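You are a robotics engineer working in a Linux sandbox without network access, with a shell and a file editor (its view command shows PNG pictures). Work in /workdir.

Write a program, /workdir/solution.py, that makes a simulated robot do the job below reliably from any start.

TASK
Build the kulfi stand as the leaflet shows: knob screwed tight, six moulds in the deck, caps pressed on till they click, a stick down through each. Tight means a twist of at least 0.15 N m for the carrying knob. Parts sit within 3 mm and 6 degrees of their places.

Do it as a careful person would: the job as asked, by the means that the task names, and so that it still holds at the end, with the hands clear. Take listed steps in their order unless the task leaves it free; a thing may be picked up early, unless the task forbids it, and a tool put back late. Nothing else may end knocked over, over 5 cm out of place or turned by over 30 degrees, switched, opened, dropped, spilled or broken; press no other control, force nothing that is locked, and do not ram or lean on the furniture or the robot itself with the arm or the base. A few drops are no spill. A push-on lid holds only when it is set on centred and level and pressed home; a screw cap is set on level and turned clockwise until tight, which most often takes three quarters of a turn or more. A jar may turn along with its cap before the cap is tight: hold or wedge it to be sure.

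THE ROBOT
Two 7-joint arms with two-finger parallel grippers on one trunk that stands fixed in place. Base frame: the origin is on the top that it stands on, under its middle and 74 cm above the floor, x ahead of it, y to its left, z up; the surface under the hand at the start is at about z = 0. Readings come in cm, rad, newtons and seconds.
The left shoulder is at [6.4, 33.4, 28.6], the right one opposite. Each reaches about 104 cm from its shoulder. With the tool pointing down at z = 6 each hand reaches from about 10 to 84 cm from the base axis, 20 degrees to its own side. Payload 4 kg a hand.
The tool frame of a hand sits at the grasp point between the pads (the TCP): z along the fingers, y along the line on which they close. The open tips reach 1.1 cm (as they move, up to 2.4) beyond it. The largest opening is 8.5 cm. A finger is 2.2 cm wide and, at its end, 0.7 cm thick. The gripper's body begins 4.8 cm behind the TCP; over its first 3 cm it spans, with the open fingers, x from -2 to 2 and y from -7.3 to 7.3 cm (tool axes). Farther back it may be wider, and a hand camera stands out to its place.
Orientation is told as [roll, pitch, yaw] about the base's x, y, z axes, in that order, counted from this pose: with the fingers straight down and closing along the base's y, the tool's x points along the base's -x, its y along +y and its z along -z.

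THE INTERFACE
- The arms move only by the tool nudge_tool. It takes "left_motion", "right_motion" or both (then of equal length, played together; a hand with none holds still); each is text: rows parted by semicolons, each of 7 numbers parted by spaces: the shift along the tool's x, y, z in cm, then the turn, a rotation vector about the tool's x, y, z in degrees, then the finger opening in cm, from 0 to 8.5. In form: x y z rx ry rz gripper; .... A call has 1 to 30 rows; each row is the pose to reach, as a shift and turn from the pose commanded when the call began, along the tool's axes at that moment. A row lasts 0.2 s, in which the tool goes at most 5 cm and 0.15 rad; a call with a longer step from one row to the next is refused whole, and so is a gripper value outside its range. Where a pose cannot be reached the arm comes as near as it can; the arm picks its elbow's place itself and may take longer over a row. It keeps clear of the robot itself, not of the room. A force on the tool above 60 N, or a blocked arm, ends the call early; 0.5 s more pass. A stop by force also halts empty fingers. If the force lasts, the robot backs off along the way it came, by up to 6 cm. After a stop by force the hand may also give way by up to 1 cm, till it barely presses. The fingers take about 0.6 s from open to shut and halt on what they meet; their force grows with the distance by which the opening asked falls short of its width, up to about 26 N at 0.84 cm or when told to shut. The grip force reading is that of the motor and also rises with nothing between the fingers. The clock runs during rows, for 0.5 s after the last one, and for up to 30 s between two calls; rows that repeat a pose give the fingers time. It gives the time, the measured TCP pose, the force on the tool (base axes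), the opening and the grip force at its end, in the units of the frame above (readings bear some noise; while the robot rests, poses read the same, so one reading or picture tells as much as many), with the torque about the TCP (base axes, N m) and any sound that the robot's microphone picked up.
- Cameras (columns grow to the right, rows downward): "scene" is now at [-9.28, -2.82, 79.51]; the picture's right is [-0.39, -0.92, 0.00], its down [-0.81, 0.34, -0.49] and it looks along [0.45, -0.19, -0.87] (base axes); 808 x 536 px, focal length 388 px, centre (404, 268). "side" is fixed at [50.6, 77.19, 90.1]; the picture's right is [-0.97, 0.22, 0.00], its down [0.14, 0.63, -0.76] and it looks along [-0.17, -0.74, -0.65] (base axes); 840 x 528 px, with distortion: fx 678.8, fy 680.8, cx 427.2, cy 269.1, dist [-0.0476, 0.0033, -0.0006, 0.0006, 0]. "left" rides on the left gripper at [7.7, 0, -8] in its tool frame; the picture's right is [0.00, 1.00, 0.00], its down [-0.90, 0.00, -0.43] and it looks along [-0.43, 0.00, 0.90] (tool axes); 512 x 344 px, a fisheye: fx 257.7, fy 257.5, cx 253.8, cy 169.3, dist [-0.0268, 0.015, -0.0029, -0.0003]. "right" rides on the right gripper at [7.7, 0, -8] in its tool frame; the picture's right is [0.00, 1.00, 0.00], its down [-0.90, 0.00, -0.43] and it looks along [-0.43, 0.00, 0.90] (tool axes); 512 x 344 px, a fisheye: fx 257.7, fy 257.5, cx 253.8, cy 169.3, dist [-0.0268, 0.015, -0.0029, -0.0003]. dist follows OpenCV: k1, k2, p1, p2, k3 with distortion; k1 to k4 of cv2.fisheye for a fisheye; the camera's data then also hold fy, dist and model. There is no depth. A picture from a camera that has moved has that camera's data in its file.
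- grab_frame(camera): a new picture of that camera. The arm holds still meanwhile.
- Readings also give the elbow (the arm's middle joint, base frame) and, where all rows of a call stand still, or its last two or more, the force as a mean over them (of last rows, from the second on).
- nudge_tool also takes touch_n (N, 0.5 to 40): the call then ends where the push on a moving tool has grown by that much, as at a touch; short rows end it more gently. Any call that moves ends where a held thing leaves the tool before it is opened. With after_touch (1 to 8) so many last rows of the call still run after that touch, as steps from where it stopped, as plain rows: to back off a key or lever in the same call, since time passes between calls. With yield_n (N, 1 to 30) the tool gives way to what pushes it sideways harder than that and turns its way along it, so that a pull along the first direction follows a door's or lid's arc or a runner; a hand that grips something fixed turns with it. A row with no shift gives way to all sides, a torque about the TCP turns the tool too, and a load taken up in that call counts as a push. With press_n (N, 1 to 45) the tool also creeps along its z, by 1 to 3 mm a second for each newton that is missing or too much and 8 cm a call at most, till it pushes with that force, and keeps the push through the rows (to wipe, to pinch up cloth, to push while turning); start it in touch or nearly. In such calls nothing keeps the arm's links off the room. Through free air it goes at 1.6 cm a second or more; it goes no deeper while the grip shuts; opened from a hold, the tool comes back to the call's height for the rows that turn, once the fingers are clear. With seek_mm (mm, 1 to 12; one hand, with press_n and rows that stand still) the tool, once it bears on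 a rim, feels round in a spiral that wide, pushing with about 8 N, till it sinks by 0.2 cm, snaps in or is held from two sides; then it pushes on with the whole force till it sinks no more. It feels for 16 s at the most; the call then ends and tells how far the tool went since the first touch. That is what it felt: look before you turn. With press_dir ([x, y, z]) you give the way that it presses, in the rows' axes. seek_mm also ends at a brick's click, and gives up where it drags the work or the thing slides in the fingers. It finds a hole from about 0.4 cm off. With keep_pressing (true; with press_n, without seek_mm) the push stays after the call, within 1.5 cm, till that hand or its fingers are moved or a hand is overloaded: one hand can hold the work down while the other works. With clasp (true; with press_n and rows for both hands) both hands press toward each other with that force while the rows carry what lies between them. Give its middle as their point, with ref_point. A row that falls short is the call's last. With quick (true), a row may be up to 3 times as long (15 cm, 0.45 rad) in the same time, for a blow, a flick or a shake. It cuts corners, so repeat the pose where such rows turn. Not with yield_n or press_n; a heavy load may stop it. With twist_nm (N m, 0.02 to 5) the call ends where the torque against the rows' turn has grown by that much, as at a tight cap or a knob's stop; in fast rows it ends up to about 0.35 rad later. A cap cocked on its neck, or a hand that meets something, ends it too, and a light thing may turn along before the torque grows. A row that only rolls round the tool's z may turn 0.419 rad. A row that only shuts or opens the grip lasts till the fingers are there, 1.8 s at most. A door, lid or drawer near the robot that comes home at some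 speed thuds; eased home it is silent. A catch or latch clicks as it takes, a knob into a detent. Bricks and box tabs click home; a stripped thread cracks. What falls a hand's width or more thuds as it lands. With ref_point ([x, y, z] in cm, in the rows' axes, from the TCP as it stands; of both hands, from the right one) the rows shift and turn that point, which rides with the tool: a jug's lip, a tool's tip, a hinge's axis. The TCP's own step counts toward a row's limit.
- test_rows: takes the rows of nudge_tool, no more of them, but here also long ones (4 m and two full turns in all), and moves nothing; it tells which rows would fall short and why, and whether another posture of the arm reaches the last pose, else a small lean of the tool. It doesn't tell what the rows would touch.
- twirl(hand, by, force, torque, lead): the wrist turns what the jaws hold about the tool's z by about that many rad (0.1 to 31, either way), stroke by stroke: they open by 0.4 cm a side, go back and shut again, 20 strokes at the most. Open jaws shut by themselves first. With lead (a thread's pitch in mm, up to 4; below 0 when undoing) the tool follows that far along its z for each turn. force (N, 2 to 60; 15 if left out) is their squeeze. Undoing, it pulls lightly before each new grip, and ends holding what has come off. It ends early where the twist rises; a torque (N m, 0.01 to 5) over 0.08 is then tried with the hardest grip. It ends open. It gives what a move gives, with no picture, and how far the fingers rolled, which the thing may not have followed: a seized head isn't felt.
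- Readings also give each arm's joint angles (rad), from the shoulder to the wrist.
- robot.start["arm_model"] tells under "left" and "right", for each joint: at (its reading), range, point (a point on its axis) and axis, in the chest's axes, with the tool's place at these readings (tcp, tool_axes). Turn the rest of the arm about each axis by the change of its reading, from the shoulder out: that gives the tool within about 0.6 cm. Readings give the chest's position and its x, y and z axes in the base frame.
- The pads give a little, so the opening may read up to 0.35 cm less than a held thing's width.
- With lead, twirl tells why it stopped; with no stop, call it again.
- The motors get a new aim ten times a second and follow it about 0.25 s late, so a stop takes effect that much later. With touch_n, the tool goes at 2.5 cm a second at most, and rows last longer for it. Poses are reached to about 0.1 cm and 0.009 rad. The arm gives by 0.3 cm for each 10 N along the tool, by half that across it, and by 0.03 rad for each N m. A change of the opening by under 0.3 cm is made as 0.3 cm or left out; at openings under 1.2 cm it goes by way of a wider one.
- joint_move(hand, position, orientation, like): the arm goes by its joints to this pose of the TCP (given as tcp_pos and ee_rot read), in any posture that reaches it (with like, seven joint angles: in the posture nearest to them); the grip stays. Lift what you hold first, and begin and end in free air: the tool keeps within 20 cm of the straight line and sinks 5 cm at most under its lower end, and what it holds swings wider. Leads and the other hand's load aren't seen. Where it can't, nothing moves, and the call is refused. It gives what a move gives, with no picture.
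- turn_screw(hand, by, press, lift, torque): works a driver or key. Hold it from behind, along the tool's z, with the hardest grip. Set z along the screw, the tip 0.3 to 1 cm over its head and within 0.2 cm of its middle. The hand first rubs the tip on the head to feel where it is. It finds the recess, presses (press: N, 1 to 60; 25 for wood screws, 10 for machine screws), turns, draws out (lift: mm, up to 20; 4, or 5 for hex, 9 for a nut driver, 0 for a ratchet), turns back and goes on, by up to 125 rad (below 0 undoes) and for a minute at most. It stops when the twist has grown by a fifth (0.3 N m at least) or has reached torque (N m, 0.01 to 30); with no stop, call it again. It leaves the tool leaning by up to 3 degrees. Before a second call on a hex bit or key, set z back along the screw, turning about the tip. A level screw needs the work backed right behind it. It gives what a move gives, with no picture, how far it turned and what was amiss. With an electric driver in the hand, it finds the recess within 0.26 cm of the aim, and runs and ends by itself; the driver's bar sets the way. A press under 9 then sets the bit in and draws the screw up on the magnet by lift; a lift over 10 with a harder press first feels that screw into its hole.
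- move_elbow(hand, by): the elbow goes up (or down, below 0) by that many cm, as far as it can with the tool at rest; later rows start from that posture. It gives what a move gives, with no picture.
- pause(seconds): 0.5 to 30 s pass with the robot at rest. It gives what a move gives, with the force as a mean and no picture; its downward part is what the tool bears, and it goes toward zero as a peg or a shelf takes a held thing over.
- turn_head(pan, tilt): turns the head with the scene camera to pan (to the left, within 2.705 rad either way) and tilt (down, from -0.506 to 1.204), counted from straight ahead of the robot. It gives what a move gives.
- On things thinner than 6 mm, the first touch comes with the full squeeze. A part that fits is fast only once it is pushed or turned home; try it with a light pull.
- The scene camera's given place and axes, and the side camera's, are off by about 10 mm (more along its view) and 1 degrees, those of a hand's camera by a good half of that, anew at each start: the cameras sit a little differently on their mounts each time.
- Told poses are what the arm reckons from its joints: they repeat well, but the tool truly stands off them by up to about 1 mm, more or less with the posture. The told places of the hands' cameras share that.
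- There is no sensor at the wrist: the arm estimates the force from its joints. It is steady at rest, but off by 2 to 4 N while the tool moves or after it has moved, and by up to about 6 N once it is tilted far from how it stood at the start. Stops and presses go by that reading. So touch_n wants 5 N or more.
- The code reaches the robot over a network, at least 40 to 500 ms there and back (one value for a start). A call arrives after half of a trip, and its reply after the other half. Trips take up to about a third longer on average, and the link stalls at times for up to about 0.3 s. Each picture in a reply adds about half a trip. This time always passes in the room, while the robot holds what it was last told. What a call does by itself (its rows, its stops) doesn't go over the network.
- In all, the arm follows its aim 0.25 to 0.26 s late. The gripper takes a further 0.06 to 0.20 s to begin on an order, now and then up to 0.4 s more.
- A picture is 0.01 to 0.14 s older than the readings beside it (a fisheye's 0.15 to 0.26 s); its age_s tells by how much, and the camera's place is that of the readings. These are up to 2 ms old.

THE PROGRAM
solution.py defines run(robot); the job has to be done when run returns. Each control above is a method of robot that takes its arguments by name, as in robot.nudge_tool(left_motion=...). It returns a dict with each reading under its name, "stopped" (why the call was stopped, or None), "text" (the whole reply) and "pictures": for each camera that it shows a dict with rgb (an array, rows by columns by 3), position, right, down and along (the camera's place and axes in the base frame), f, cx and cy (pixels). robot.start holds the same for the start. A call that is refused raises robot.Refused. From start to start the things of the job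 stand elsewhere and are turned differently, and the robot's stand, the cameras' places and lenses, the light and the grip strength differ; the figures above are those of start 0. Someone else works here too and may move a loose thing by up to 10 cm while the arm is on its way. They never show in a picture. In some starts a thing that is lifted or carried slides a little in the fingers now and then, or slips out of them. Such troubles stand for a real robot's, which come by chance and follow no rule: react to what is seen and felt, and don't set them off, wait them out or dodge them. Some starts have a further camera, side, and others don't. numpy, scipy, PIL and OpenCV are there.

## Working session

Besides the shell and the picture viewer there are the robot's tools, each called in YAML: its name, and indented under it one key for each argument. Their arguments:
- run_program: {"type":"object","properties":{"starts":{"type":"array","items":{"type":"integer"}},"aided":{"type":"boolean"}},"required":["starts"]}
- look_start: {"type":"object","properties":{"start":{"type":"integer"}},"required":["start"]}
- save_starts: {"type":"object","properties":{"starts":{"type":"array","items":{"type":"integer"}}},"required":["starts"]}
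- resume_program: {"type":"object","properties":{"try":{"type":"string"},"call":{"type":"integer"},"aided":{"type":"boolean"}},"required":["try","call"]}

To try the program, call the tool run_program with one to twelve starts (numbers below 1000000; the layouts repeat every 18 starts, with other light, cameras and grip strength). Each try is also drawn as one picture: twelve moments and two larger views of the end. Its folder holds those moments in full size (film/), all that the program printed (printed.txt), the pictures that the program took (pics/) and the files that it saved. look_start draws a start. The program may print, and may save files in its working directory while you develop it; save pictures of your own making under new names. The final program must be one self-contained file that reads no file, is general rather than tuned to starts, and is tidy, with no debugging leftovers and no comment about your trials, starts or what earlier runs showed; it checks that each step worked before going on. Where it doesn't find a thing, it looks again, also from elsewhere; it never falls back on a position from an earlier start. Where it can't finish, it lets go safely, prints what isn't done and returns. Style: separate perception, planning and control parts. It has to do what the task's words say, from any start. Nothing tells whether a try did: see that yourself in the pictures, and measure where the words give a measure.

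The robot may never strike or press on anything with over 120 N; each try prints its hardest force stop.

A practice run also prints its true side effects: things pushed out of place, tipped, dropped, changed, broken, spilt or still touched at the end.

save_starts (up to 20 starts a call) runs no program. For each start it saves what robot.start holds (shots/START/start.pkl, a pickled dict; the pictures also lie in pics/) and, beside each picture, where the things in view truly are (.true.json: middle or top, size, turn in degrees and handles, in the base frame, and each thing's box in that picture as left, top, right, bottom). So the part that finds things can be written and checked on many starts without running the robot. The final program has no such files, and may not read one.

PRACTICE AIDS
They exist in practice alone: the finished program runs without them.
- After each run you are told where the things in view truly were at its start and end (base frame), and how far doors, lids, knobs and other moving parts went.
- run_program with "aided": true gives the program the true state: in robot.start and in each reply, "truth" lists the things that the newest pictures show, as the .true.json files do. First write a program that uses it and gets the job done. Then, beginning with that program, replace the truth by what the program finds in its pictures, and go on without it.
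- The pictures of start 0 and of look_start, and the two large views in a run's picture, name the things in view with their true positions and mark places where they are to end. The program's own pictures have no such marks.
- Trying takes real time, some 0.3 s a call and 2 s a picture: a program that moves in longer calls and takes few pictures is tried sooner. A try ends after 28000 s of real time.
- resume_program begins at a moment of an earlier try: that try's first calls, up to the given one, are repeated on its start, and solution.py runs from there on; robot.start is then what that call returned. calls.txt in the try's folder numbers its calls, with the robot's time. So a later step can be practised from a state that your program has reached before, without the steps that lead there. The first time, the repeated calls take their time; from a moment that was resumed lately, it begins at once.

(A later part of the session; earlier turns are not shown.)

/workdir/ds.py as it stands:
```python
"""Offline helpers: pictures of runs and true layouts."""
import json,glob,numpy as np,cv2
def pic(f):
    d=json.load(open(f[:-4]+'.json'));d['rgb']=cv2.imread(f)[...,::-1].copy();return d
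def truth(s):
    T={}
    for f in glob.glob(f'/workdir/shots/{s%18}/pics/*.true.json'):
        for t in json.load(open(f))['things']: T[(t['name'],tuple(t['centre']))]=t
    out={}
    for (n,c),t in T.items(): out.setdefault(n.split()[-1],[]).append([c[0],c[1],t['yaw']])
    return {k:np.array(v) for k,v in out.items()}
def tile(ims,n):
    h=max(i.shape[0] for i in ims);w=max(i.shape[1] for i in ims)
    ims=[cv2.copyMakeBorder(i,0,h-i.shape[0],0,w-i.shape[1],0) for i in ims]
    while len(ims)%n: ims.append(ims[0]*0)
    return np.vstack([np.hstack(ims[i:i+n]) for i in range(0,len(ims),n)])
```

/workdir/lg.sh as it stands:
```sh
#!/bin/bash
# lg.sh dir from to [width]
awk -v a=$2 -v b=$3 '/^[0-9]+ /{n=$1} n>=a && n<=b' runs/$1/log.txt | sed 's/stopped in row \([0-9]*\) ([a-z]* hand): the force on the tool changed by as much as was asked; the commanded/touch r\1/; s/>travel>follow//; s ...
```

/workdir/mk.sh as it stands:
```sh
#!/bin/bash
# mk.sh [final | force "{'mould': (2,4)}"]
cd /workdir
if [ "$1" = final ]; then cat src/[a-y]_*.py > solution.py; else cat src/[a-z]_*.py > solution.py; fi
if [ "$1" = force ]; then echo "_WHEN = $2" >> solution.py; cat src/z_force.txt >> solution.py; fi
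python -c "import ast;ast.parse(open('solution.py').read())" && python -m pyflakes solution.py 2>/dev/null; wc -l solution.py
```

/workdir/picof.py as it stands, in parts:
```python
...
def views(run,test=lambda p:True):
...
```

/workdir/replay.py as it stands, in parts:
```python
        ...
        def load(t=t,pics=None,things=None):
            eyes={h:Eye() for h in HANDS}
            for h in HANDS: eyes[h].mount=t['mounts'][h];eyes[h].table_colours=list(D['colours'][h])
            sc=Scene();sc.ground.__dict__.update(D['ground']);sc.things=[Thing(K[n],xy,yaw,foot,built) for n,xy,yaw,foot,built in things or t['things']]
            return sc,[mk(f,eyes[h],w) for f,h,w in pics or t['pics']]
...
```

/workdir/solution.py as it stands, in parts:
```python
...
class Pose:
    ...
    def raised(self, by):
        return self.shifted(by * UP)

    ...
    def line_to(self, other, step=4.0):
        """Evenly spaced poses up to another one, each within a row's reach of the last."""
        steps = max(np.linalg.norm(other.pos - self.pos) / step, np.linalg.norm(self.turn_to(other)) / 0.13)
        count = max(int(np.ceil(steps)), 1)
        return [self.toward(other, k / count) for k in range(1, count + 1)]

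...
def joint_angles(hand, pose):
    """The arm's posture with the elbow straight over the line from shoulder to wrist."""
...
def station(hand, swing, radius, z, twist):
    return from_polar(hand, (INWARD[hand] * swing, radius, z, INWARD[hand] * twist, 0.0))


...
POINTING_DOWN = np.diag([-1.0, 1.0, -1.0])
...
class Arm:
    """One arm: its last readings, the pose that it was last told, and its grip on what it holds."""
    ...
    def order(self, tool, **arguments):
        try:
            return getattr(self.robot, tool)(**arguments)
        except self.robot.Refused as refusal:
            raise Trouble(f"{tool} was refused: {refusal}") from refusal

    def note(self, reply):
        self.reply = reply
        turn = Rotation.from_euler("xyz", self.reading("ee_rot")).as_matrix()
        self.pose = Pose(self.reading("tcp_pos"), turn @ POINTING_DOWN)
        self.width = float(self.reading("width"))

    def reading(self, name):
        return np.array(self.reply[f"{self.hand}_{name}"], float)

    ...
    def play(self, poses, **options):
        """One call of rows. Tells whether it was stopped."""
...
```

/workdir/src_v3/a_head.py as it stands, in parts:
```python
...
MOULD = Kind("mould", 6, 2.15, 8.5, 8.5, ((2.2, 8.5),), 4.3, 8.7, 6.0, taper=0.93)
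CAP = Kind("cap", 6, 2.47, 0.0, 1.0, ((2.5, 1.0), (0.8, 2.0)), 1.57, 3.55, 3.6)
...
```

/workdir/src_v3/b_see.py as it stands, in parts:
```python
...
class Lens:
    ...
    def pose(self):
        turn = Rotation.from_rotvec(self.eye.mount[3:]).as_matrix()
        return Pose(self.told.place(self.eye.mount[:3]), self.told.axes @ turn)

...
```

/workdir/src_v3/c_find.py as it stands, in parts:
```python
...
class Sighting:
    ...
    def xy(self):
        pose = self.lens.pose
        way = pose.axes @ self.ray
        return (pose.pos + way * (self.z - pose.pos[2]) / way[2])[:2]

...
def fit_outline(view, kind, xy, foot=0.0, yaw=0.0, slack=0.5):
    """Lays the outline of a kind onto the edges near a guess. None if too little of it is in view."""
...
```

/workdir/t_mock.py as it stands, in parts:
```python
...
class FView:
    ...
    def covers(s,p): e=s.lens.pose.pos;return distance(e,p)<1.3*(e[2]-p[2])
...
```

View /workdir/v/a.png

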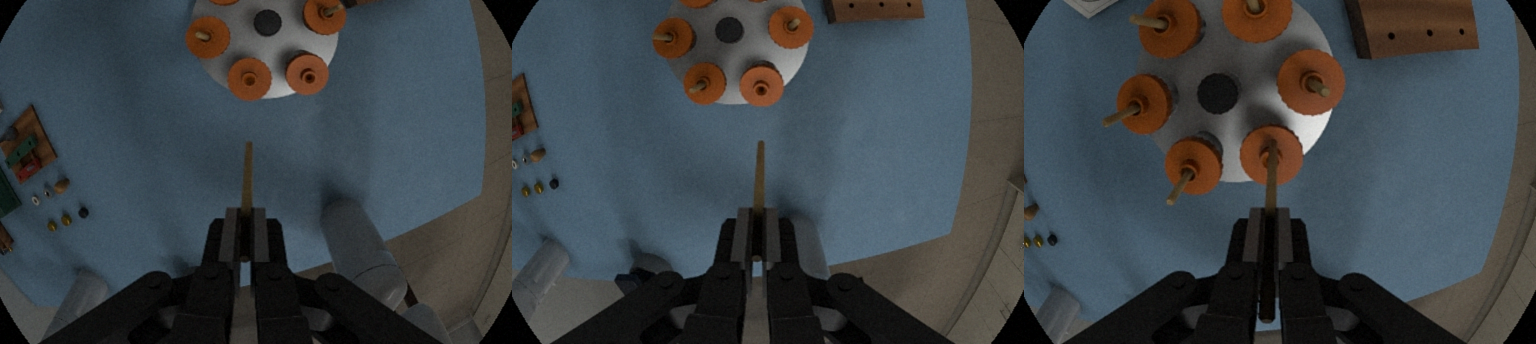

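```bash
cd /workdir; ./mk.sh >/dev/null; cat lib.py; cat > t_q.py <<'E'
from lib import *
from picof import views
for p,v in views('019_start4',lambda p:p['call']>440):
    if v.covers(np.array([35.4,-32.5,9.3])):
        f=fit_outline(v,CAP,np.array([35.2,-32.4]),8.3,0,.5)
        m=fit_outline(v,MOULD,np.array([35.2,-32.4]),.6,0,.5)
        print(p['call'],p['where'][-30:],v.lens.pose.pos.round(),f and (f.xy.round(2),round(f.growth,2),round(f.support,2),round(f.seen,2),f.good), m and m.good and m.xy.round(2))
E
python t_q.py
```

```text
import glob as _g
exec("".join(open(f).read() for f in sorted(_g.glob("/workdir/src/[a-y]_*.py"))))
from ds import *
np.set_printoptions(precision=2,suppress=True,linewidth=200)
CAM=Pose(np.array([7.7,0,-8.]),np.array([[0,1,0],[-.904,0,-.4275],[-.4275,0,.904]]).T)
def mk(f,eye,opening=8.5):
    d=pic(f);L=Lens(d,eye);R=L.told.axes@CAM.axes.T;tool=Pose(L.told.pos-R@CAM.pos,R);return View(d,eye,tool,opening)
463 >measure>views_from>look>order [ 38. -25.  24.] (array([ 35.42, -32.4 ]), np.float64(-0.32), np.float64(0.61), np.float64(0.79), np.False_) False
500 >measure>views_from>look>order [ 36. -35.  24.] (array([ 35.35, -32.55]), np.float64(-0.37), np.float64(0.86), np.float64(1.0), np.False_) [ 35.35 -32.53]
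513 k>fetch>_pick2>pick>look>order [ 55. -45.  33.] (array([ 35.37, -32.57]), np.float64(-0.06), np.float64(0.97), np.float64(1.0), np.True_) False
527 ork>fit_stick>check>look>order [ 54. -24.  28.] (array([ 35.33, -32.6 ]), np.float64(-0.03), np.float64(0.93), np.float64(0.62), np.True_) False
538 >measure>views_from>look>order [ 48. -36.  38.] (array([ 35.3 , -32.57]), np.float64(-0.11), np.float64(0.88), np.float64(1.0), np.True_) False
547 k>fetch>_pick2>pick>look>order [ 51. -51.  33.] (array([ 35.26, -32.55]), np.float64(-0.07), np.float64(0.96), np.float64(1.0), np.True_) False
560 rch>seek>views_from>look>order [ 30. -52.  28.] (array([ 35.35, -32.55]), np.float64(-0.05), np.float64(1.0), np.float64(0.54), np.True_) False
566 rch>seek>views_from>look>order [ 54. -30.  28.] (array([ 35.35, -32.62]), np.float64(-0.04), np.float64(0.98), np.float64(0.68), np.True_) False
568 rch>seek>views_from>look>order [ 36. -28.  28.] (array([ 35.39, -32.6 ]), np.float64(-0.07), np.float64(0.99), np.float64(1.0), np.True_) False
650 k>fetch>_pick2>pick>look>order [ 51. -54.  33.] (array([ 34.65, -32.33]), np.float64(-0.31), np.float64(0.36), np.float64(1.0), np.False_) False
658 >measure>views_from>look>order [ 43. -36.  38.] (array([ 34.61, -32.36]), np.float64(-0.13), np.float64(0.96), np.float64(1.0), np.True_) False
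664 ork>fit_stick>check>look>order [ 47. -33.  28.] (array([ 34.97, -32.43]), np.float64(-0.04), np.float64(0.5), np.float64(0.94), np.False_) False
675 >measure>views_from>look>order [ 39. -27.  38.] (array([ 34.6 , -32.35]), np.float64(-0.1), np.float64(0.89), np.float64(1.0), np.True_) False
681 ork>fit_stick>check>look>order [ 43. -29.  28.] (array([ 34.68, -32.38]), np.float64(-0.12), np.float64(0.56), np.float64(1.0), np.False_) False
692 >measure>views_from>look>order [ 38. -33.  38.] (array([ 34.63, -32.33]), np.float64(-0.09), np.float64(0.94), np.float64(1.0), np.True_) False
694 >measure>views_from>look>order [ 43. -35.  28.] (array([ 35.62, -32.58]), np.float64(-0.07), np.float64(0.88), np.float64(1.0), np.True_) False
729 ork>fit_stick>check>look>order [ 44. -34.  30.] (array([ 35.28, -32.59]), np.float64(-0.08), np.float64(0.93), np.float64(1.0), np.True_) False
731 ck>check>views_from>look>order [ 43. -33.  30.] (array([ 35.26, -32.6 ]), np.float64(-0.08), np.float64(0.83), np.float64(1.0), np.True_) False
733 ck>check>views_from>look>order [ 36. -25.  33.] (array([ 35.29, -32.66]), np.float64(-0.07), np.float64(0.97), np.float64(1.0), np.True_) False
736 ck>check>views_from>look>order [ 35. -40.  32.] (array([ 35.31, -32.51]), np.float64(-0.06), np.float64(0.97), np.float64(1.0), np.True_) False
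739 rch>seek>views_from>look>order [ 25. -45.  28.] (array([ 35.41, -32.53]), np.float64(-0.0), np.float64(0.85), np.float64(1.0), np.True_) False
741 rch>seek>views_from>look>order [ 42. -48.  28.] (array([ 35.26, -32.49]), np.float64(-0.06), np.float64(0.9), np.float64(1.0), np.True_) False
743 rch>seek>views_from>look>order [ 52. -33.  27.] (array([ 35.22, -32.64]), np.float64(-0.12), np.float64(0.88), np.float64(1.0), np.True_) False
745 rch>seek>views_from>look>order [ 43. -18.  28.] (array([ 35.31, -32.72]), np.float64(-0.07), np.float64(0.92), np.float64(1.0), np.True_) False
747 rch>seek>views_from>look>order [ 25. -20.  27.] (array([ 35.39, -32.67]), np.float64(0.0), np.float64(0.87), np.float64(0.93), np.True_) False
750 rch>seek>views_from>look>order [ 34. -44.  28.] (array([ 35.31, -32.51]), np.float64(-0.03), np.float64(0.93), np.float64(1.0), np.True_) False
756 rch>seek>views_from>look>order [ 52. -17.  28.] (array([ 35.34, -32.87]), np.float64(-0.19), np.float64(0.88), np.float64(0.68), np.True_) False
758 rch>seek>views_from>look>order [ 34. -20.  27.] (array([ 35.37, -32.66]), np.float64(-0.03), np.float64(0.93), np.float64(1.0), np.True_) False
```

```bash
cd /workdir; ./lg.sh 019_start0 214 228 260 | sed 's/>order//'; cat t_plan.py | head -40
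```

```text
214 426s mould>pick_fallen>approach>follow r [31,-10.2,15.85] F [-0,-1,-0] w 6.02 q3 -0.9 q7 2.0   
215 428s mould>pick_fallen>approach>lift_elbow r [30.97,-10.21,15.87] F [-0,0,1] Mz -0.12 w 6.02 q3 -0.4 q7 2.3 {'by': 2.0064668631046487}  
216 429s mould>pick_fallen>go>follow r [30.91,-10.25,8.87] F [1,0,1] Mz -0.12 w 6.02 q3 -0.4 q7 2.2   
217 433s mould>pick_fallen>lower>slide r [30.93,-10.21,3.71] F [0,1,1] Mz -0.11 w 6.02 q3 -0.3 q7 2.1 {t6.0}  
218 435s mould>pick_fallen>seize>set_fingers r [30.94,-10.22,3.74] F [-1,0,1] w 3.9 q3 -0.3 q7 2.1   
219 436s mould>pick_fallen>rise r [30.92,-10.22,6.73] F [-0,-1,-1] Mz -0.20 w 3.9 q3 -0.3 q7 2.2   
220 mould>set_down>approach>can_follow test: right hand would fall short: row 10,11,12,13,14,15,16 (row 10: joint 6,7 at its end (1 is at the shoulder); short by 0.6 cm and 1.361 rad; another posture of the arm reaches the last pose)
221 438s mould>put_aside>rise r [30.9,-10.24,10.75] F [0,-0,-0] Mz -0.12 w 3.9 q3 -0.4 q7 2.2   
223 440s mould>put_aside>set_down>approach>follow r [32.52,-2.97,17.32] F [-1,0,1] Mz -0.20 w 3.9 q3 -0.4 q7 2.3   
224 442s mould>put_aside>set_down>approach>follow r [32.47,9.05,17.18] F [1,1,1] w 3.9 q3 -0.5 q7 2.2   
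225 444s mould>put_aside>set_down>approach>follow r [31.33,13.94,9.83] F [-0,0,2] Mz -0.25 w 3.9 q3 -0.6 q7 2.3  STOP stopped in row 6 (right hand): the arm was blocked (forearm on something outside); the commanded pos 
!! Setback: the right hand didn't get where it was sent.
226 445s back_off>rise r [31.4,13.9,14.84] F [-0,0,1] Mz -0.22 w 3.9 q3 -0.6 q7 2.2   
227 446s mould>insert>sight>put_aside>rise r [31.4,13.84,18.77] F [-1,-0,1] Mz -0.39 w 3.9 q3 -0.6 q7 2.2   
228 448s mould>insert>sight>put_aside>set_down>approach>lift_elbow r [31.38,13.88,18.79] F [0,0,2] Mz -0.28 w 3.9 q7 2.4 {'by': 3.7114871797480617}  
from lib import *
import time,sys,pickle,os
def scene(s):
    eyes={h:Eye() for h in HANDS};f=f'v/scene{s}.pk'
    sc=Scene()
    if os.path.exists(f):
        g,T=pickle.load(open(f,'rb'));sc.ground.__dict__.update(g);K={k.name:k for k in Scene.SOUGHT}
        sc.things=[Thing(K[n],xy,yaw) for n,xy,yaw in T]
    else:
        if 1<=s<=12:
            V=[mk(f,eyes['right']) for f in sorted(glob.glob(f'runs/011_start{s}/pics/*right.png'))[1:]]
            V+=[mk(f,eyes['left']) for f in sorted(glob.glob(f'runs/011_start{s}/pics/*left.png'))[1:][3:]]
        else:
            from picof import picof
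            V=[mk(p['f'],eyes['right' if 'right' in p['f'] else 'left']) for p in picof('013_start0' if s==0 else f'015_start{s}') if 'begin' in p['where']]
        sc.chart(V);pickle.dump((sc.ground.__dict__,[(t.kind.name,t.xy,t.yaw) for t in sc.things]),open(f,'wb'))
    b=sc.loose(BLOCK)[0]
    for xy in b.free_holes(): sc.add(Thing(STICK,xy,foot=STICK_FOOT),b)
    return sc
def build(sc,thing,site):
    thing.xy,thing.foot,thing.built=np.array(site),HOME[thing.kind],True;sc.add(thing)
if __name__=='__main__':
  for s in map(int,sys.argv[1:]):
    sc=scene(s);P=Planner(sc);txt=[];t=time.time()
    base=sc.loose(BASE)[0];hand='right';at={h:station(h,*PARK[h]) for h in HANDS}
    for kind in (DECK,KNOB,MOULD,CAP,STICK):
        for i in range(kind.count):
            site=base.xy+(hole_offsets(0)[i] if kind.count>1 else 0)
            for k in range(3):
                p=P.transfer(sc.loose(kind),site,hand)
                if p is None: txt.append('NONE '+kind.name);break
                if hand!=p.grasp.hand:
                    if not P.route(hand,at[hand],station(hand,*PARK[hand]),hand_balls(kind.opening)): txt.append('NOPARK')
                    at[hand]=station(hand,*PARK[hand])
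                hand=p.grasp.hand
                if not P.route(hand,at[hand],p.grasp.pose.raised(12),hand_balls(kind.opening)): txt.append('NOWAY')
                sc.remove(p.thing)
                goal=p.stopover.pose.raised(3) if p.stopover else P.hold(hand,p.grasp.grip,site,HOME[kind]).pose.raised((17 if kind is STICK else 13)-HOME[kind])
                r=P.route(hand,p.grasp.pose.raised(6.5 if kind is STICK else 3),goal,p.grasp.grip.balls());at[hand]=goal.raised(3)
                if not r or p.stopover or p.cost>9: txt.append('%s %s%s c%.0f tw%.1f z%.0f'%(kind.name,hand[0],p.thing.xy.round().astype(int).tolist(),p.cost,to_polar(hand,p.grasp.pose)[3],max(q.pos[2] for q in r) if r else -99)+(' L%.2f>%s'%(p.grasp.pose.lean,p.stopover.pose.pos[:2].round()) if p.stopover else ''))
```

```bash
cd /workdir; cat runs/020_start0/printed.txt | cut -c1-330 | head -20; ./lg.sh 019_start0 670 702 170 | sed 's/>order//' | tail -24; python - <<'E'
import pickle
d=pickle.load(open('/workdir/shots/0/start.pkl','rb'))
for h in ('right',):
    m=d['arm_model'][h]
    print(m if not isinstance(m,dict) else {k:(v if k!='joints' else [j['range'] for j in v]) for k,v in m.items()})
E
```

```text
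start [ 38.16 -37.37  35.99] q [-2.86 -0.53 -2.12  1.32 -0.36  2.02  0.16] plan [-0.26  0.37  0.    1.34 -0.14  1.9  -0.3 ] elbow [ 26.31 -25.5   64.69]
NO same pose joint_move was refused: it found no way there; nothing moved
levelled [ 38.12 -37.35  35.98] q [-2.29 -0.1  -1.98  1.64 -0.09  1.46 -0.24] plan [-0.13  0.03  0.    1.66  0.    1.45 -0.42] elbow [  8.1  -28.4   70.41]
NO same pose joint_move was refused: it found no way there; nothing moved
r 28 [ 34.02 -33.03  35.99] q [-2.1   0.1  -2.14  1.74  0.08  1.45 -0.06] plan [-0.   -0.08  0.    1.76 -0.    1.45  0.  ] elbow [  2.8  -35.39  70.49]
NO same pose joint_move was refused: it found no way there; nothing moved
r 24 [ 30.   -33.05  35.96] q [-2.11  0.25 -2.3   1.83  0.18  1.48 -0.23] plan [-0.   -0.18  0.    1.85 -0.    1.47  0.  ] elbow [ -0.51 -40.7   69.52]
NO same pose joint_move was refused: it found no way there; nothing moved
r 34 [ 40.04 -33.    36.04] q [-2.24 -0.16 -2.01  1.6  -0.15  1.48  0.23] plan [ 0.    0.07  0.    1.62  0.    1.45 -0.  ] elbow [  9.39 -26.3   70.01]
NO same pose joint_move was refused: it found no way there; nothing moved
r 40 [ 45.95 -32.97  35.9 ] q [-2.44 -0.35 -2.05  1.43 -0.31  1.55  0.38] plan [-0.    0.21  0.    1.45 -0.    1.48  0.01] elbow [ 16.5  -22.19  67.9 ]
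NO same pose joint_move was refused: it found no way there; nothing moved
r 46 [ 52.02 -33.01  35.99] q [-2.61 -0.5  -2.11  1.23 -0.42  1.63  0.41] plan [-0.    0.36  0.    1.25  0.    1.54  0.  ] elbow [ 23.  -21.2  65.3]
NO same pose joint_move was refused: it found no way there; nothing moved
end [ 52.02 -33.01  35.99] q [-2.61 -0.5  -2.11  1.23 -0.42  1.63  0.41] plan [-0.    0.36  0.    1.25  0.    1.54  0.  ] elbow [ 23.  -21.2  65.3]
   # track stick mid [32.64,-33.97,0.3] axis [-0.86,0.52,0] astray
678 1159s search>seek>views_from>follow r [30.97,-36.31,20] F [1,0,1] Mz -0.19 w 8.48 q3 -0.6 q7 -0.0   
679 1164s search>seek>views_from>follow r [26.45,-40.47,20] F [2,1,0] Mz -0.31 w 8.48 q3 -0.4 q7 -1.9   
681 1167s search>seek>views_from>follow r [36.03,-42.28,19.99] F [0,-1,1] w 8.48 q3 -0.6 q7 -1.1   
683 1170s search>seek>views_from>follow r [41.63,-34.3,19.95] F [-0,-0,0] Mz -0.20 w 8.48 q3 -0.9 q7 -0.4   
685 1173s search>seek>views_from>follow r [36.58,-25.88,20.04] F [0,-1,0] Mz -0.13 w 8.48 q3 -1.3 q7 0.4   
687 1177s search>seek>views_from>follow r [26.93,-27.08,19.93] F [1,0,-0] Mz -0.10 w 8.48 q3 -1.9 q7 1.1   
   # recognise None
   # follow score 0.92 [32.63,-33.98,0.18] [0.85,-0.52,0.01]
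   # track stick mid [32.63,-33.98,0.3] axis [0.85,-0.52,0] astray
   # plan stick mid [32.63,-33.98,0.3] axis [0.85,-0.52,0] astray cost 3.6 right at [38.21,-37.41,2.71] twist -0.4 lean -0.50 griplean 1.07 foot [-10.51,0,8.48] stop None
689 1180s stick>pick_fallen>approach>lift_elbow r [26.9,-27.07,20.03] F [-0,-0,0] w 8.48 q3 -1.8 q7 1.8 {'by': 7.173759404125072}  
691 1183s stick>pick_fallen>approach>follow r [30.2,-28.87,18.56] F [-0,0,-0] w 2.43 q3 -1.8 q7 1.6   
692 1185s stick>pick_fallen>approach>follow r [33.82,-31.79,17.02] F [-0,2,0] w 2.43 q3 -1.8 q7 1.2   
693 1187s stick>pick_fallen>approach>follow r [36.56,-34.99,15.6] F [1,1,1] Mz -0.11 w 2.43 q3 -1.8 q7 0.8   
694 1190s stick>pick_fallen>approach>follow>lift_elbow r [36.52,-34.99,15.68] F [0,1,1] Mz -0.19 w 2.43 q3 -2.6 q7 0.3 {'by': 10.921662958398692}  
695 1191s stick>pick_fallen>approach>follow r [38.25,-37.44,14.68] F [0,0,1] Mz -0.17 w 2.43 q3 -2.2 q7 0.3   
696 1193s stick>pick_fallen>approach>lift_elbow r [38.24,-37.44,14.69] F [1,1,1] Mz -0.11 w 2.43 q3 -2.5 q7 0.2 {'by': 4.588941098075331}  
697 1194s stick>pick_fallen>go>follow r [38.21,-37.38,7.69] F [1,1,1] w 2.43 q3 -2.3 q7 0.3   
698 1199s stick>pick_fallen>lower>slide r [38.23,-37.37,2.64] F [1,1,2] w 2.43 q3 -2.3 q7 0.4 {t6.0}  
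699 1200s stick>pick_fallen>seize>set_fingers r [38.3,-37.34,2.63] F [2,1,4] Mz -0.13 w 0.61 q3 -2.3 q7 0.4   
700 1201s stick>pick_fallen>rise r [38.18,-37.36,5.59] F [-0,2,0] Mz -0.11 w 0.61 q3 -2.3 q7 0.4   
701 1205s stick>insert>sight>inspect>measure>views_from>way_to>straighten>rise r [38.15,-37.36,36.01] F [0,-0,0] Mz -0.26 w 0.61 q3 -2.1 q7 0.2   
702 stick>insert>sight>inspect>measure>views_from>way_to>straighten REFUSED joint_move it found no way there; nothing moved
{'at': [0.13509, 0.15848, 0.68888, 1.68983, -0.10297, 1.33064, -2.5686], 'range': [[-3.05433, 3.05433], [-2.19911, 2.19911], [-3.05433, 3.05433], [0.03491, 2.53073], [-3.05433, 3.05433], [-2.04204, 2.04204], [-3.05433, 3.05433]], 'point': [[6.0, -33.0, -12.83], [6.07, -33.53, 0.0], [9.45, -33.72, 20.78], [13.07, -32.73, 41.49], [30.42, -43.15, 36.46], [39.07, -48.71, 33.94], [39.08, -48.7, 17.19]], 'axis': [[0.0, 0.0, 1.0], [-0.1347, 0.9909, 0.0], [-0.1564, -0.0213, -0.9875], [0.518, 0.8495, -0.1003], [-0.8165, 0.526, 0.2382], [0.5415, 0.8407, -0.0004], [0.0005, 0.0002, 1.0]], 'slides': [False, False, False, False, False, False, False], 'tcp': [39.07, -48.7, 2.99], 'tool_axes': [[-1.0, -0.0008, 0.0005], [-0.0008, 1.0, -0.0002], [-0.0005, -0.0002, -1.0]]}
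```

```bash
cd /workdir; ./mk.sh final >/dev/null; cat >> solution.py <<'E'

def run(robot):
    arm = Arm(robot, "right")
    def q(): return arm.reading("joint angles")
    def jm(tag, pose, like=None):
        o = Rotation.from_matrix(pose.axes @ POINTING_DOWN).as_euler("xyz")
        kw = {} if like is None else {"like": list(map(float, like))}
        try:
            arm.note(arm.order("joint_move", hand="right", position=pose.pos.tolist(), orientation=o.tolist(), **kw)); arm.aim = arm.pose
            print("OK", tag, q().round(2), arm.pose.pos.round(1)); return True
        except Trouble as t:
            print("NO", tag, str(t)[22:120]); return False
    arm.opening = 0.0
    p = station("right", 0.0, 34, 36, 0.0)
    arm.play(arm.aim.line_to(p) + [p]); print(q().round(2))
    plan = joint_angles("right", p)
    jm("like current, 2 up", p.raised(2), q())
    jm("no like", p)
    for share in (0.9, 0.75, 0.6, 0.45, 0.3, 0.15, 0.0):
        jm("share %.2f" % share, p, plan + share * np.array([-2.24, 0, -2.24, 0, 0, 0, 0]))
    p2 = station("right", 0.0, 31, 36, 0.0)
    jm("r31", p2, q())
    plan = joint_angles("right", p2)
    for share in (0.9, 0.75, 0.6, 0.45, 0.3, 0.15, 0.0):
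        jm("r31 share %.2f" % share, p2, plan + share * np.array([-2.24, 0, -2.24, 0, 0, 0, 0]))
    for sw in (0.5, 1.0, -0.5, -1.15):
        p3 = station("right", sw, 40, 36, 0.0)
        jm("station %.1f" % sw, p3, joint_angles("right", p3))
E
```

```text
(no output)
```

resume_program:
  try: "019_start0"
  call: 701

```text
start 0: the program ran to its end; ended at 1238 s after 22 calls; force stops 0; side effects: kulfi stick1 is still touched; picture: runs/021_start0/film.png
truly, at the start (base frame, cm): kulfi stand base middle [37.8, -23.0, 4.4], turned -90.0 degrees; six-hole deck middle [48.6, 7.3, 1.1], turned -91.0 degrees; kulfi mould middle [7.6, -13.6, 4.3], turned -83.0 degrees; bamboo stick middle [47.2, -48.8, 7.4], turned 85.0 degrees; kulfi mould middle [47.4, -6.7, 4.3], turned -73.0 degrees; bamboo stick middle [46.8, -53.3, 7.4], turned 85.0 degrees; kulfi mould middle [9.5, 3.3, 4.3], turned 13.0 degrees; bamboo stick middle [46.4, -57.8, 7.4], turned 85.0 degrees; kulfi mould middle [32.0, 1.2, 4.3], turned -90.0 degrees; bamboo stick middle [51.2, -49.2, 7.4], turned 85.0 degrees; kulfi mould middle [39.9, -9.3, 4.3], turned 159.0 degrees; bamboo stick middle [50.8, -53.6, 7.4], turned 85.0 degrees; kulfi mould middle [25.9, -3.1, 4.3], turned -86.0 degrees; bamboo stick middle [50.4, -58.1, 7.4], turned 85.0 degrees; carrying knob middle [42.8, -39.5, 1.4], turned -77.0 degrees; mould cap middle [15.2, -24.1, 1.0], turned 163.0 degrees
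truly, at the end (base frame, cm): kulfi stand base middle [37.8, -22.9, 4.4], turned -90.0 degrees; six-hole deck middle [37.8, -22.9, 6.5], turned -117.0 degrees; kulfi mould middle [38.1, -29.4, 4.9], turned 141.0 degrees; bamboo stick middle [43.6, -25.9, 7.8], turned 118.0 degrees; kulfi mould middle [43.2, -19.3, 4.9], turned -86.0 degrees; bamboo stick middle [20.3, -65.2, 30.8], turned -173.0 degrees; kulfi mould middle [43.6, -25.9, 4.9], turned -73.0 degrees; bamboo stick middle [46.4, -57.7, 7.4], turned 85.0 degrees; kulfi mould middle [31.8, -19.9, 4.9], turned -139.0 degrees; bamboo stick middle [43.2, -19.4, 7.8], turned 147.0 degrees; kulfi mould middle [32.2, -26.4, 4.9], turned 144.0 degrees; bamboo stick middle [50.8, -53.6, 7.4], turned 85.0 degrees; kulfi mould middle [37.4, -16.3, 4.9], turned 165.0 degrees; bamboo stick middle [50.4, -58.1, 7.4], turned 85.0 degrees; carrying knob middle [37.8, -22.9, 9.0], turned 110.0 degrees; mould cap middle [32.2, -26.4, 9.4], turned 60.0 degrees
[-2.34 -0.13 -2.14  1.6  -0.12  1.47  0.2 ]
OK like current, 2 up [-2.26 -0.14 -2.04  1.54 -0.13  1.53  0.21] [ 40. -33.  38.]
OK no like [-2.19 -0.18 -1.95  1.6  -0.17  1.48  0.26] [ 40. -33.  36.]
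OK share 0.90 [-2.13 -0.21 -1.84  1.6  -0.2   1.49  0.3 ] [ 40. -33.  36.]
OK share 0.75 [-2.1  -0.24 -1.77  1.6  -0.24  1.5   0.34] [ 40. -33.  36.]
NO share 0.60 : it found no way there; nothing moved
NO share 0.45 : it found no way there; nothing moved
NO share 0.30 : it found no way there; nothing moved
NO share 0.15 : it found no way there; nothing moved
NO share 0.00 : it found no way there; nothing moved
OK r31 [-1.82 -0.12 -1.62  1.67 -0.13  1.46  0.21] [ 37. -33.  36.]
OK r31 share 0.90 [-1.97 -0.06 -1.85  1.67 -0.06  1.46  0.13] [ 37. -33.  36.]
OK r31 share 0.75 [-1.89 -0.08 -1.74  1.67 -0.08  1.46  0.16] [ 37. -33.  36.]
OK r31 share 0.60 [-1.27  0.08 -1.33  1.67  0.08  1.45 -0.07] [ 37. -33.  36.]
OK r31 share 0.45 [-0.94  0.04 -0.96  1.67  0.03  1.46 -0.02] [ 37. -33.  36.]
OK r31 share 0.30 [-0.61  0.02 -0.61  1.68  0.01  1.46 -0.  ] [ 37. -33.  36.]
OK r31 share 0.15 [-0.61  0.02 -0.61  1.68  0.01  1.46 -0.  ] [ 37. -33.  36.]
OK r31 share 0.00 [-0.61  0.02 -0.61  1.68  0.01  1.46 -0.  ] [ 37. -33.  36.]
OK station 0.5 [ 0.47  0.21 -0.03  1.45  0.    1.48  0.  ] [ 41.1 -13.8  36. ]
OK station 1.0 [ 0.97  0.21 -0.04  1.45  0.    1.48 -0.  ] [27.5  0.7 36. ]
OK station -0.5 [-0.47  0.21  0.04  1.45 -0.    1.48  0.01] [ 41.1 -52.2  36. ]
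OK station -1.1 [-1.1   0.21  0.06  1.45 -0.01  1.48  0.02] [ 22.3 -69.5  36. ]
```

```bash
cd /workdir; for d in runs/018_* runs/019_*; do echo -n "$(basename $d): "; grep -o "q3 -*[0-9.]*" $d/log.txt | awk '{a=$2<0?-$2:$2; if(a>m)m=a; if(a>1.2)n++; if(a>1.5)k++} END{printf "%s/%d/%d  ", m,n,k}'; done; echo; for s in 2 10 14 16 11; do echo "== $s"; grep -n "plan\|push\|!!" runs/019_start$s/log.txt | grep -v "transfer\|>plan" | head -8 | cut -c1-190; done
```

```text
018_start30: 1.3/1/0  018_start31: 1.7/2/1  018_start32: 1.1/0/0  018_start33: 1.7/5/1  018_start34: 1/0/0  018_start35: 1.2/0/0  018_start36: 1.4/1/0  018_start37: 1/0/0  018_start38: 1.2/0/0  018_start39: 0.9/0/0  018_start40: 1.2/0/0  018_start41: 2.5/13/13  019_start0: 2.6/41/35  019_start10: 1/0/0  019_start11: 1.4/1/0  019_start13: 2.5/5/2  019_start14: 1.3/1/0  019_start15: 2.5/11/5  019_start16: 1/0/0  019_start2: 1.2/0/0  019_start4: 1.5/1/0  019_start6: 1.4/1/0  019_start8: 1.4/2/0  019_start9: 1.5/3/0  
== 2
96:!! Setback: the knob DROP.
112:   # plan NONE
113:   # push knob mid [35.46, -7.2, 1.5] axis [0.5, 0.87, 0.0] astray left from [35.11, -7.81, 5.37] lean -0.00 by [-3.5, -6.06, 0.0] DRAG
114:90 166s _work2>work>fit_knob>fetch>push>set_fingers>_play2>order l [36.17, -2.17, 19.98] F [1.0, 0.0, -1.0] Mz 0.11 w 0.0 q3 0.4 q7 -2.0 e66   
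115:91 _work2>work>fit_knob>fetch>push>approach>can_follow>order test: left hand would fall short: row 14, 15 (row 14: joint 6, 7 at its end (1 is at the shoulder); short by 0.3 cm and 1.082
116:   # plan NONE
117:   # push knob mid [35.46, -7.2, 1.5] axis [0.5, 0.87, 0.0] astray right from [35.11, -7.81, 5.37] lean 0.00 by [-3.5, -6.06, 0.0] DRAG
118:92 171s _work2>work>fit_knob>fetch>push>take_over>change_to>park>travel>follow>_play2>order l [38.19, 46.61, 35.12] F [1.0, -0.0, -1.0] Mz 0.00 w 0.0 q3 0.5 q7 0.1 e71   
== 10
94:!! Setback: the knob DROP.
110:   # plan NONE
111:   # push knob mid [45.93, -39.76, 1.45] axis [0.0, 0.0, -1.0] astray right from [45.93, -42.56, 2.52] lean 0.00 by [0.0, 3.9, 0.0]
112:87 166s _work2>work>fit_knob>fetch>push>set_fingers>_play2>order r [42.18, -34.76, 19.97] F [1.0, 1.0, 0.0] Mz -0.01 w 0.0 q3 -0.6 q7 1.9 e69   
113:88 _work2>work>fit_knob>fetch>push>approach>can_follow>order test: every row is in reach
114:89 168s _work2>work>fit_knob>fetch>push>approach>follow>_play2>order r [45.94, -42.52, 14.5] F [0.0, 0.0, 2.0] Mz 0.09 w 0.0 q3 -0.4 q7 1.6 e66   
115:90 170s _work2>work>fit_knob>fetch>push>go>follow>_play2>order r [45.93, -42.54, 7.52] F [0.0, 0.0, 1.0] Mz 0.08 w 0.0 q3 -0.3 q7 1.5 e63   
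116:91 174s _work2>work>fit_knob>fetch>push>lower>slide>_play2>order r [45.9, -42.55, 2.42] F [-1.0, 1.0, 4.0] Mz 0.10 w 0.0 q3 -0.3 q7 1.5 e61 {'touch_n': 6.0} STOP stopped in row 19 (right
== 14
96:!! Setback: the knob DROP.
112:   # plan NONE
113:   # push NONE
114:!! GIVE UP knob no hand can get at a knob
115:!! Stopped: no hand can get at a knob. Not fitted: 1 x knob, 6 x mould, 6 x cap, 6 x stick.
== 16
101:!! Setback: the knob DROP.
117:   # plan NONE
118:   # push NONE
119:!! GIVE UP knob no hand can get at a knob
120:!! Stopped: no hand can get at a knob. Not fitted: 1 x knob, 6 x mould, 6 x cap, 6 x stick.
== 11
96:!! Setback: the knob DROP.
118:!! Setback: the knob isn't where it was.
140:!! Setback: the knob isn't where it was.
162:!! Setback: the knob isn't where it was.
318:!! Setback: the mould DROP.
333:   # plan mould mid [19.94, -5.41, 1.73] axis [-0.93, 0.36, 0.11] astray cost -1.7 right at [19.24, -5.15, 2.78] twist 1.6 lean 0.00 griplean 1.46 foot [-4.97, 0.0, 1.52] stop ([44.41, -
366:   # plan mould mid [18.67, -3.95, 1.73] axis [-0.37, 0.92, 0.11] astray cost -0.9 right at [18.21, -2.79, 2.98] twist 0.8 lean -0.25 griplean 1.21 foot [-4.87, 0.0, 3.02] stop ([41.43, 
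462:!! Setback: the mould DROP.
```

```bash
cd /workdir; for d in 018_start41 018_start33 019_start13 019_start15; do echo == $d; grep -n "q3 -*[12]\.[5-9]\|q3 -*2\.[0-4]" runs/$d/log.txt | sed 's/_work2>//; s/work>//; s/>_play2//; s/>order//; s/ F \[[^]]*\]//; s/ Mz [-0-9.]*//'| cut -c1-150 | head -14; done; grep -h "# track" runs/019_start14/log.txt runs/019_start16/log.txt; cat replay.py
```

```text
== 018_start41
318:256 472s search>seek>views_from>follow r [24.45, -19.39, 20.02] w 8.53 q3 -1.7 q7 1.8 e70    ALL 
323:258 480s search>seek>views_from>follow r [26.3, -26.11, 20.0] w 8.53 q3 -1.9 q7 0.5 e70    ALL 
324:259 483s search>seek>views_from>follow r [25.87, -33.03, 20.01] w 8.53 q3 -2.2 q7 -1.0 e70    ALL 
325:260 486s search>seek>views_from>follow r [24.13, -37.81, 20.03] w 8.53 q3 -2.3 q7 -2.1 e70    ALL 
327:262 489s search>seek>views_from>way_to>straighten>rise r [24.17, -37.77, 35.98] w 8.53 q3 -2.5 q7 -2.2 e68    ALL 
388:314 614s fit_mould>fetch>set_down>travel>follow r [38.58, -14.07, 22.13] w 3.94 q3 -1.9 q7 -1.9 e60   
389:315 617s fit_mould>fetch>set_down>travel>follow r [41.33, -12.32, 22.18] w 3.94 q3 -2.3 q7 -2.1 e45   
390:316 619s fit_mould>fetch>set_down>travel>follow r [41.78, -12.08, 8.08] w 3.94 q3 -2.4 q7 -2.3 e32   
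391:317 622s fit_mould>fetch>set_down>lower>slide r [41.76, -12.09, 5.14] w 3.88 q3 -2.4 q7 -2.3 e30 {'touch_n': 6.0} STOP stopped in row 11 (right ha
392:318 624s fit_mould>fetch>set_down>release>set_fingers r [41.76, -12.09, 5.14] w 6.05 q3 -2.4 q7 -2.3 e30   
393:319 625s fit_mould>fetch>set_down>rise r [41.7, -12.1, 11.11] w 6.05 q3 -2.3 q7 -2.2 e34   
394:320 629s search>seek>views_from>way_to>straighten>rise r [41.72, -11.94, 36.08] w 8.53 q3 -2.2 q7 -1.9 e50    ALL 
404:330 652s search>seek>views_from>follow r [33.52, -9.97, 20.03] w 8.53 q3 -1.6 q7 1.2 e58    ALL 
== 018_start33
252:192 414s search>seek>views_from>follow r [17.24, -4.38, 20.0] w 8.53 q3 -1.7 q7 1.3 e60    ALL 
285:217 483s fit_mould>fetch>take_over>views_from>follow l [15.91, -3.94, 18.97] w 8.53 q3 -1.5 q7 1.2 e57   
355:276 608s search>seek>views_from>follow r [12.23, -8.85, 20.03] w 8.53 q3 -1.5 q7 1.6 e69    ALL 
== 019_start13
284:226 437s search>seek>views_from>follow r [13.46, -19.01, 20.01] w 8.51 q3 -2.1 q7 1.0 e64    ALL 
290:228 443s fit_mould>fetch>take_over>change_to>park>travel>way_to>straighten>rise r [13.5, -18.98, 36.06] w 8.51 q3 -2.5 q7 1.0 e63   
== 019_start15
401:328 737s fit_mould>fetch>set_down>approach>follow l [29.58, -0.13, 20.66] w 3.95 q3 -1.6 q7 0.9 e39   
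591:484 1089s search>seek>views_from>follow>lift_elbow r [29.43, -8.73, 23.34] w 8.51 q3 -2.5 q7 -1.6 e70 {'by': 11.135310772638498}   ALL 
592:485 1091s search>seek>views_from>follow r [29.44, -9.63, 20.01] w 8.51 q3 -2.4 q7 -1.8 e69    ALL 
594:487 1094s search>seek>views_from>way_to>straighten>rise r [29.46, -9.64, 36.1] w 8.51 q3 -2.4 q7 -2.0 e71    ALL 
603:496 1121s search>seek>views_from>follow r [18.26, -2.27, 20.0] w 8.51 q3 -1.6 q7 1.2 e59    ALL 
   # track knob mid [50.48, -40.85, 1.45] axis [0.0, 0.0, -1.0] astray
   # track knob mid [30.9, -21.38, 1.5] axis [0.26, -0.97, 0.0] astray
"""Rebuilds the scene at each seek tour / survey of a logged run; cached in v/rp_RUN.pk (file names + plain data)."""
from lib import *
from picof import picof
import re,pickle,os
K={k.name:k for k in (*Scene.SOUGHT,STICK)}
def build(run):
    P={p['call']:p for p in picof(run)};L=open(f'runs/{run}/log.txt').read().split('\n')
    eyes={h:Eye() for h in HANDS};hand=lambda p:'right' if 'right' in p['f'] else 'left'
    first=[p for p in P.values() if 'begin' in p['where']];V=[mk(p['f'],eyes[hand(p)]) for p in first]
    sc=Scene();sc.chart(V);T0=[(t.kind.name,t.xy,t.yaw,t.foot,False) for t in sc.things];out=[];tour=[];truth={};kind=None;mounts={h:eyes[h].mount for h in HANDS};lasthand='right'
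    for l in L:
        w=l.split()
        if l.startswith('   # DROP'): kind=w[2];truth={}
        if l.startswith('   # calibrate'):
            m=[np.array(eval(x)) for x in re.findall(r'\[.*?\]',l)]
            for hh,x in zip(('left','right') if len(m)==2 else (lasthand,),m): mounts[hh]=np.r_[x[:3],np.radians(x[3:])]
        if l.startswith('   # recognise') or l.startswith('   # chart'):
            if kind and tour: out.append(dict(kind=kind,call=tour[0]['call'],survey='chart' in l,pics=[(p['f'],hand(p),p['w']) for p in tour],things=[(t.kind.name,t.xy,t.yaw,t.foot,t.built) for t in sc.things],truth=list(truth.values()),mounts=dict(mounts)))
            tour=[]
        if not w or not w[0].isdigit(): continue
        if 'PIC' in w:
            lasthand=w[-1]
            if ('seek>look' in w[1] or 'survey' in w[1]) and 'take_over' not in w[1]: tour.append(P[int(w[0])])
            continue
        m=re.search(r' [lr] (\[.*?\]) F .* w ([-\d.]+)',l)
        if not m: continue
        pos=np.array(eval(m[1]));k=re.search(r'fit_(\w+)',w[2]);k=k and K[k[1]]
        if ' ALL ' in l:
            for n,xy,z,y,t in re.findall(r'(\w+) (\[.*?\]) z(\[.*?\]) y([-\d.]+) t(\d+)',l.split(' ALL ')[1]): truth[n,round(eval(xy)[0]/3),round(eval(xy)[1]/3)]=(n,[*eval(xy),round(np.mean(eval(z)),1)],float(y),int(t))
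        if 'pick>seize' in w[2] and float(m[2])>.3:
            c=[t for t in sc.loose(k) if distance(t.xy,pos)<3]
            if c: sc.remove(min(c,key=lambda t:distance(t.xy,pos)))
        if 'let_go>release' in w[2]:
            xy=min(sc.built(CAP),key=lambda t:distance(t.xy,pos)).xy if k is STICK else pos[:2]
            sc.add(Thing(k,xy,0.,HOME[k],built=True))
            if k is DECK: sc.loose(BASE)[0].built=True
        if 'set_down>release' in w[2] and k in (MOULD,CAP) and False: sc.add(Thing(k,pos[:2]))
    return dict(tours=out,ground=sc.ground.__dict__,colours={h:eyes[h].table_colours for h in HANDS},first=[(p['f'],hand(p),8.5) for p in first],things0=T0)
def tours(run):
    f=f'v/rp_{run}.pk'
    if not os.path.exists(f): pickle.dump(build(run),open(f,'wb'))
    D=pickle.load(open(f,'rb'))
    for t in D['tours']:
        def load(t=t,pics=None,things=None):
            eyes={h:Eye() for h in HANDS}
            for h in HANDS: eyes[h].mount=t['mounts'][h];eyes[h].table_colours=list(D['colours'][h])
            sc=Scene();sc.ground.__dict__.update(D['ground']);sc.things=[Thing(K[n],xy,yaw,foot,built) for n,xy,yaw,foot,built in things or t['things']]
            return sc,[mk(f,eyes[h],w) for f,h,w in pics or t['pics']]
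        t['load']=load;t['first']=lambda load=load:load(pics=D['first'],things=D['things0']);yield t
if __name__=='__main__':
    import sys
    for r in sys.argv[1:]: print(r,[(t['call'],t['kind'][0]+'S'*t['survey']) for t in tours(r)][:60])
```

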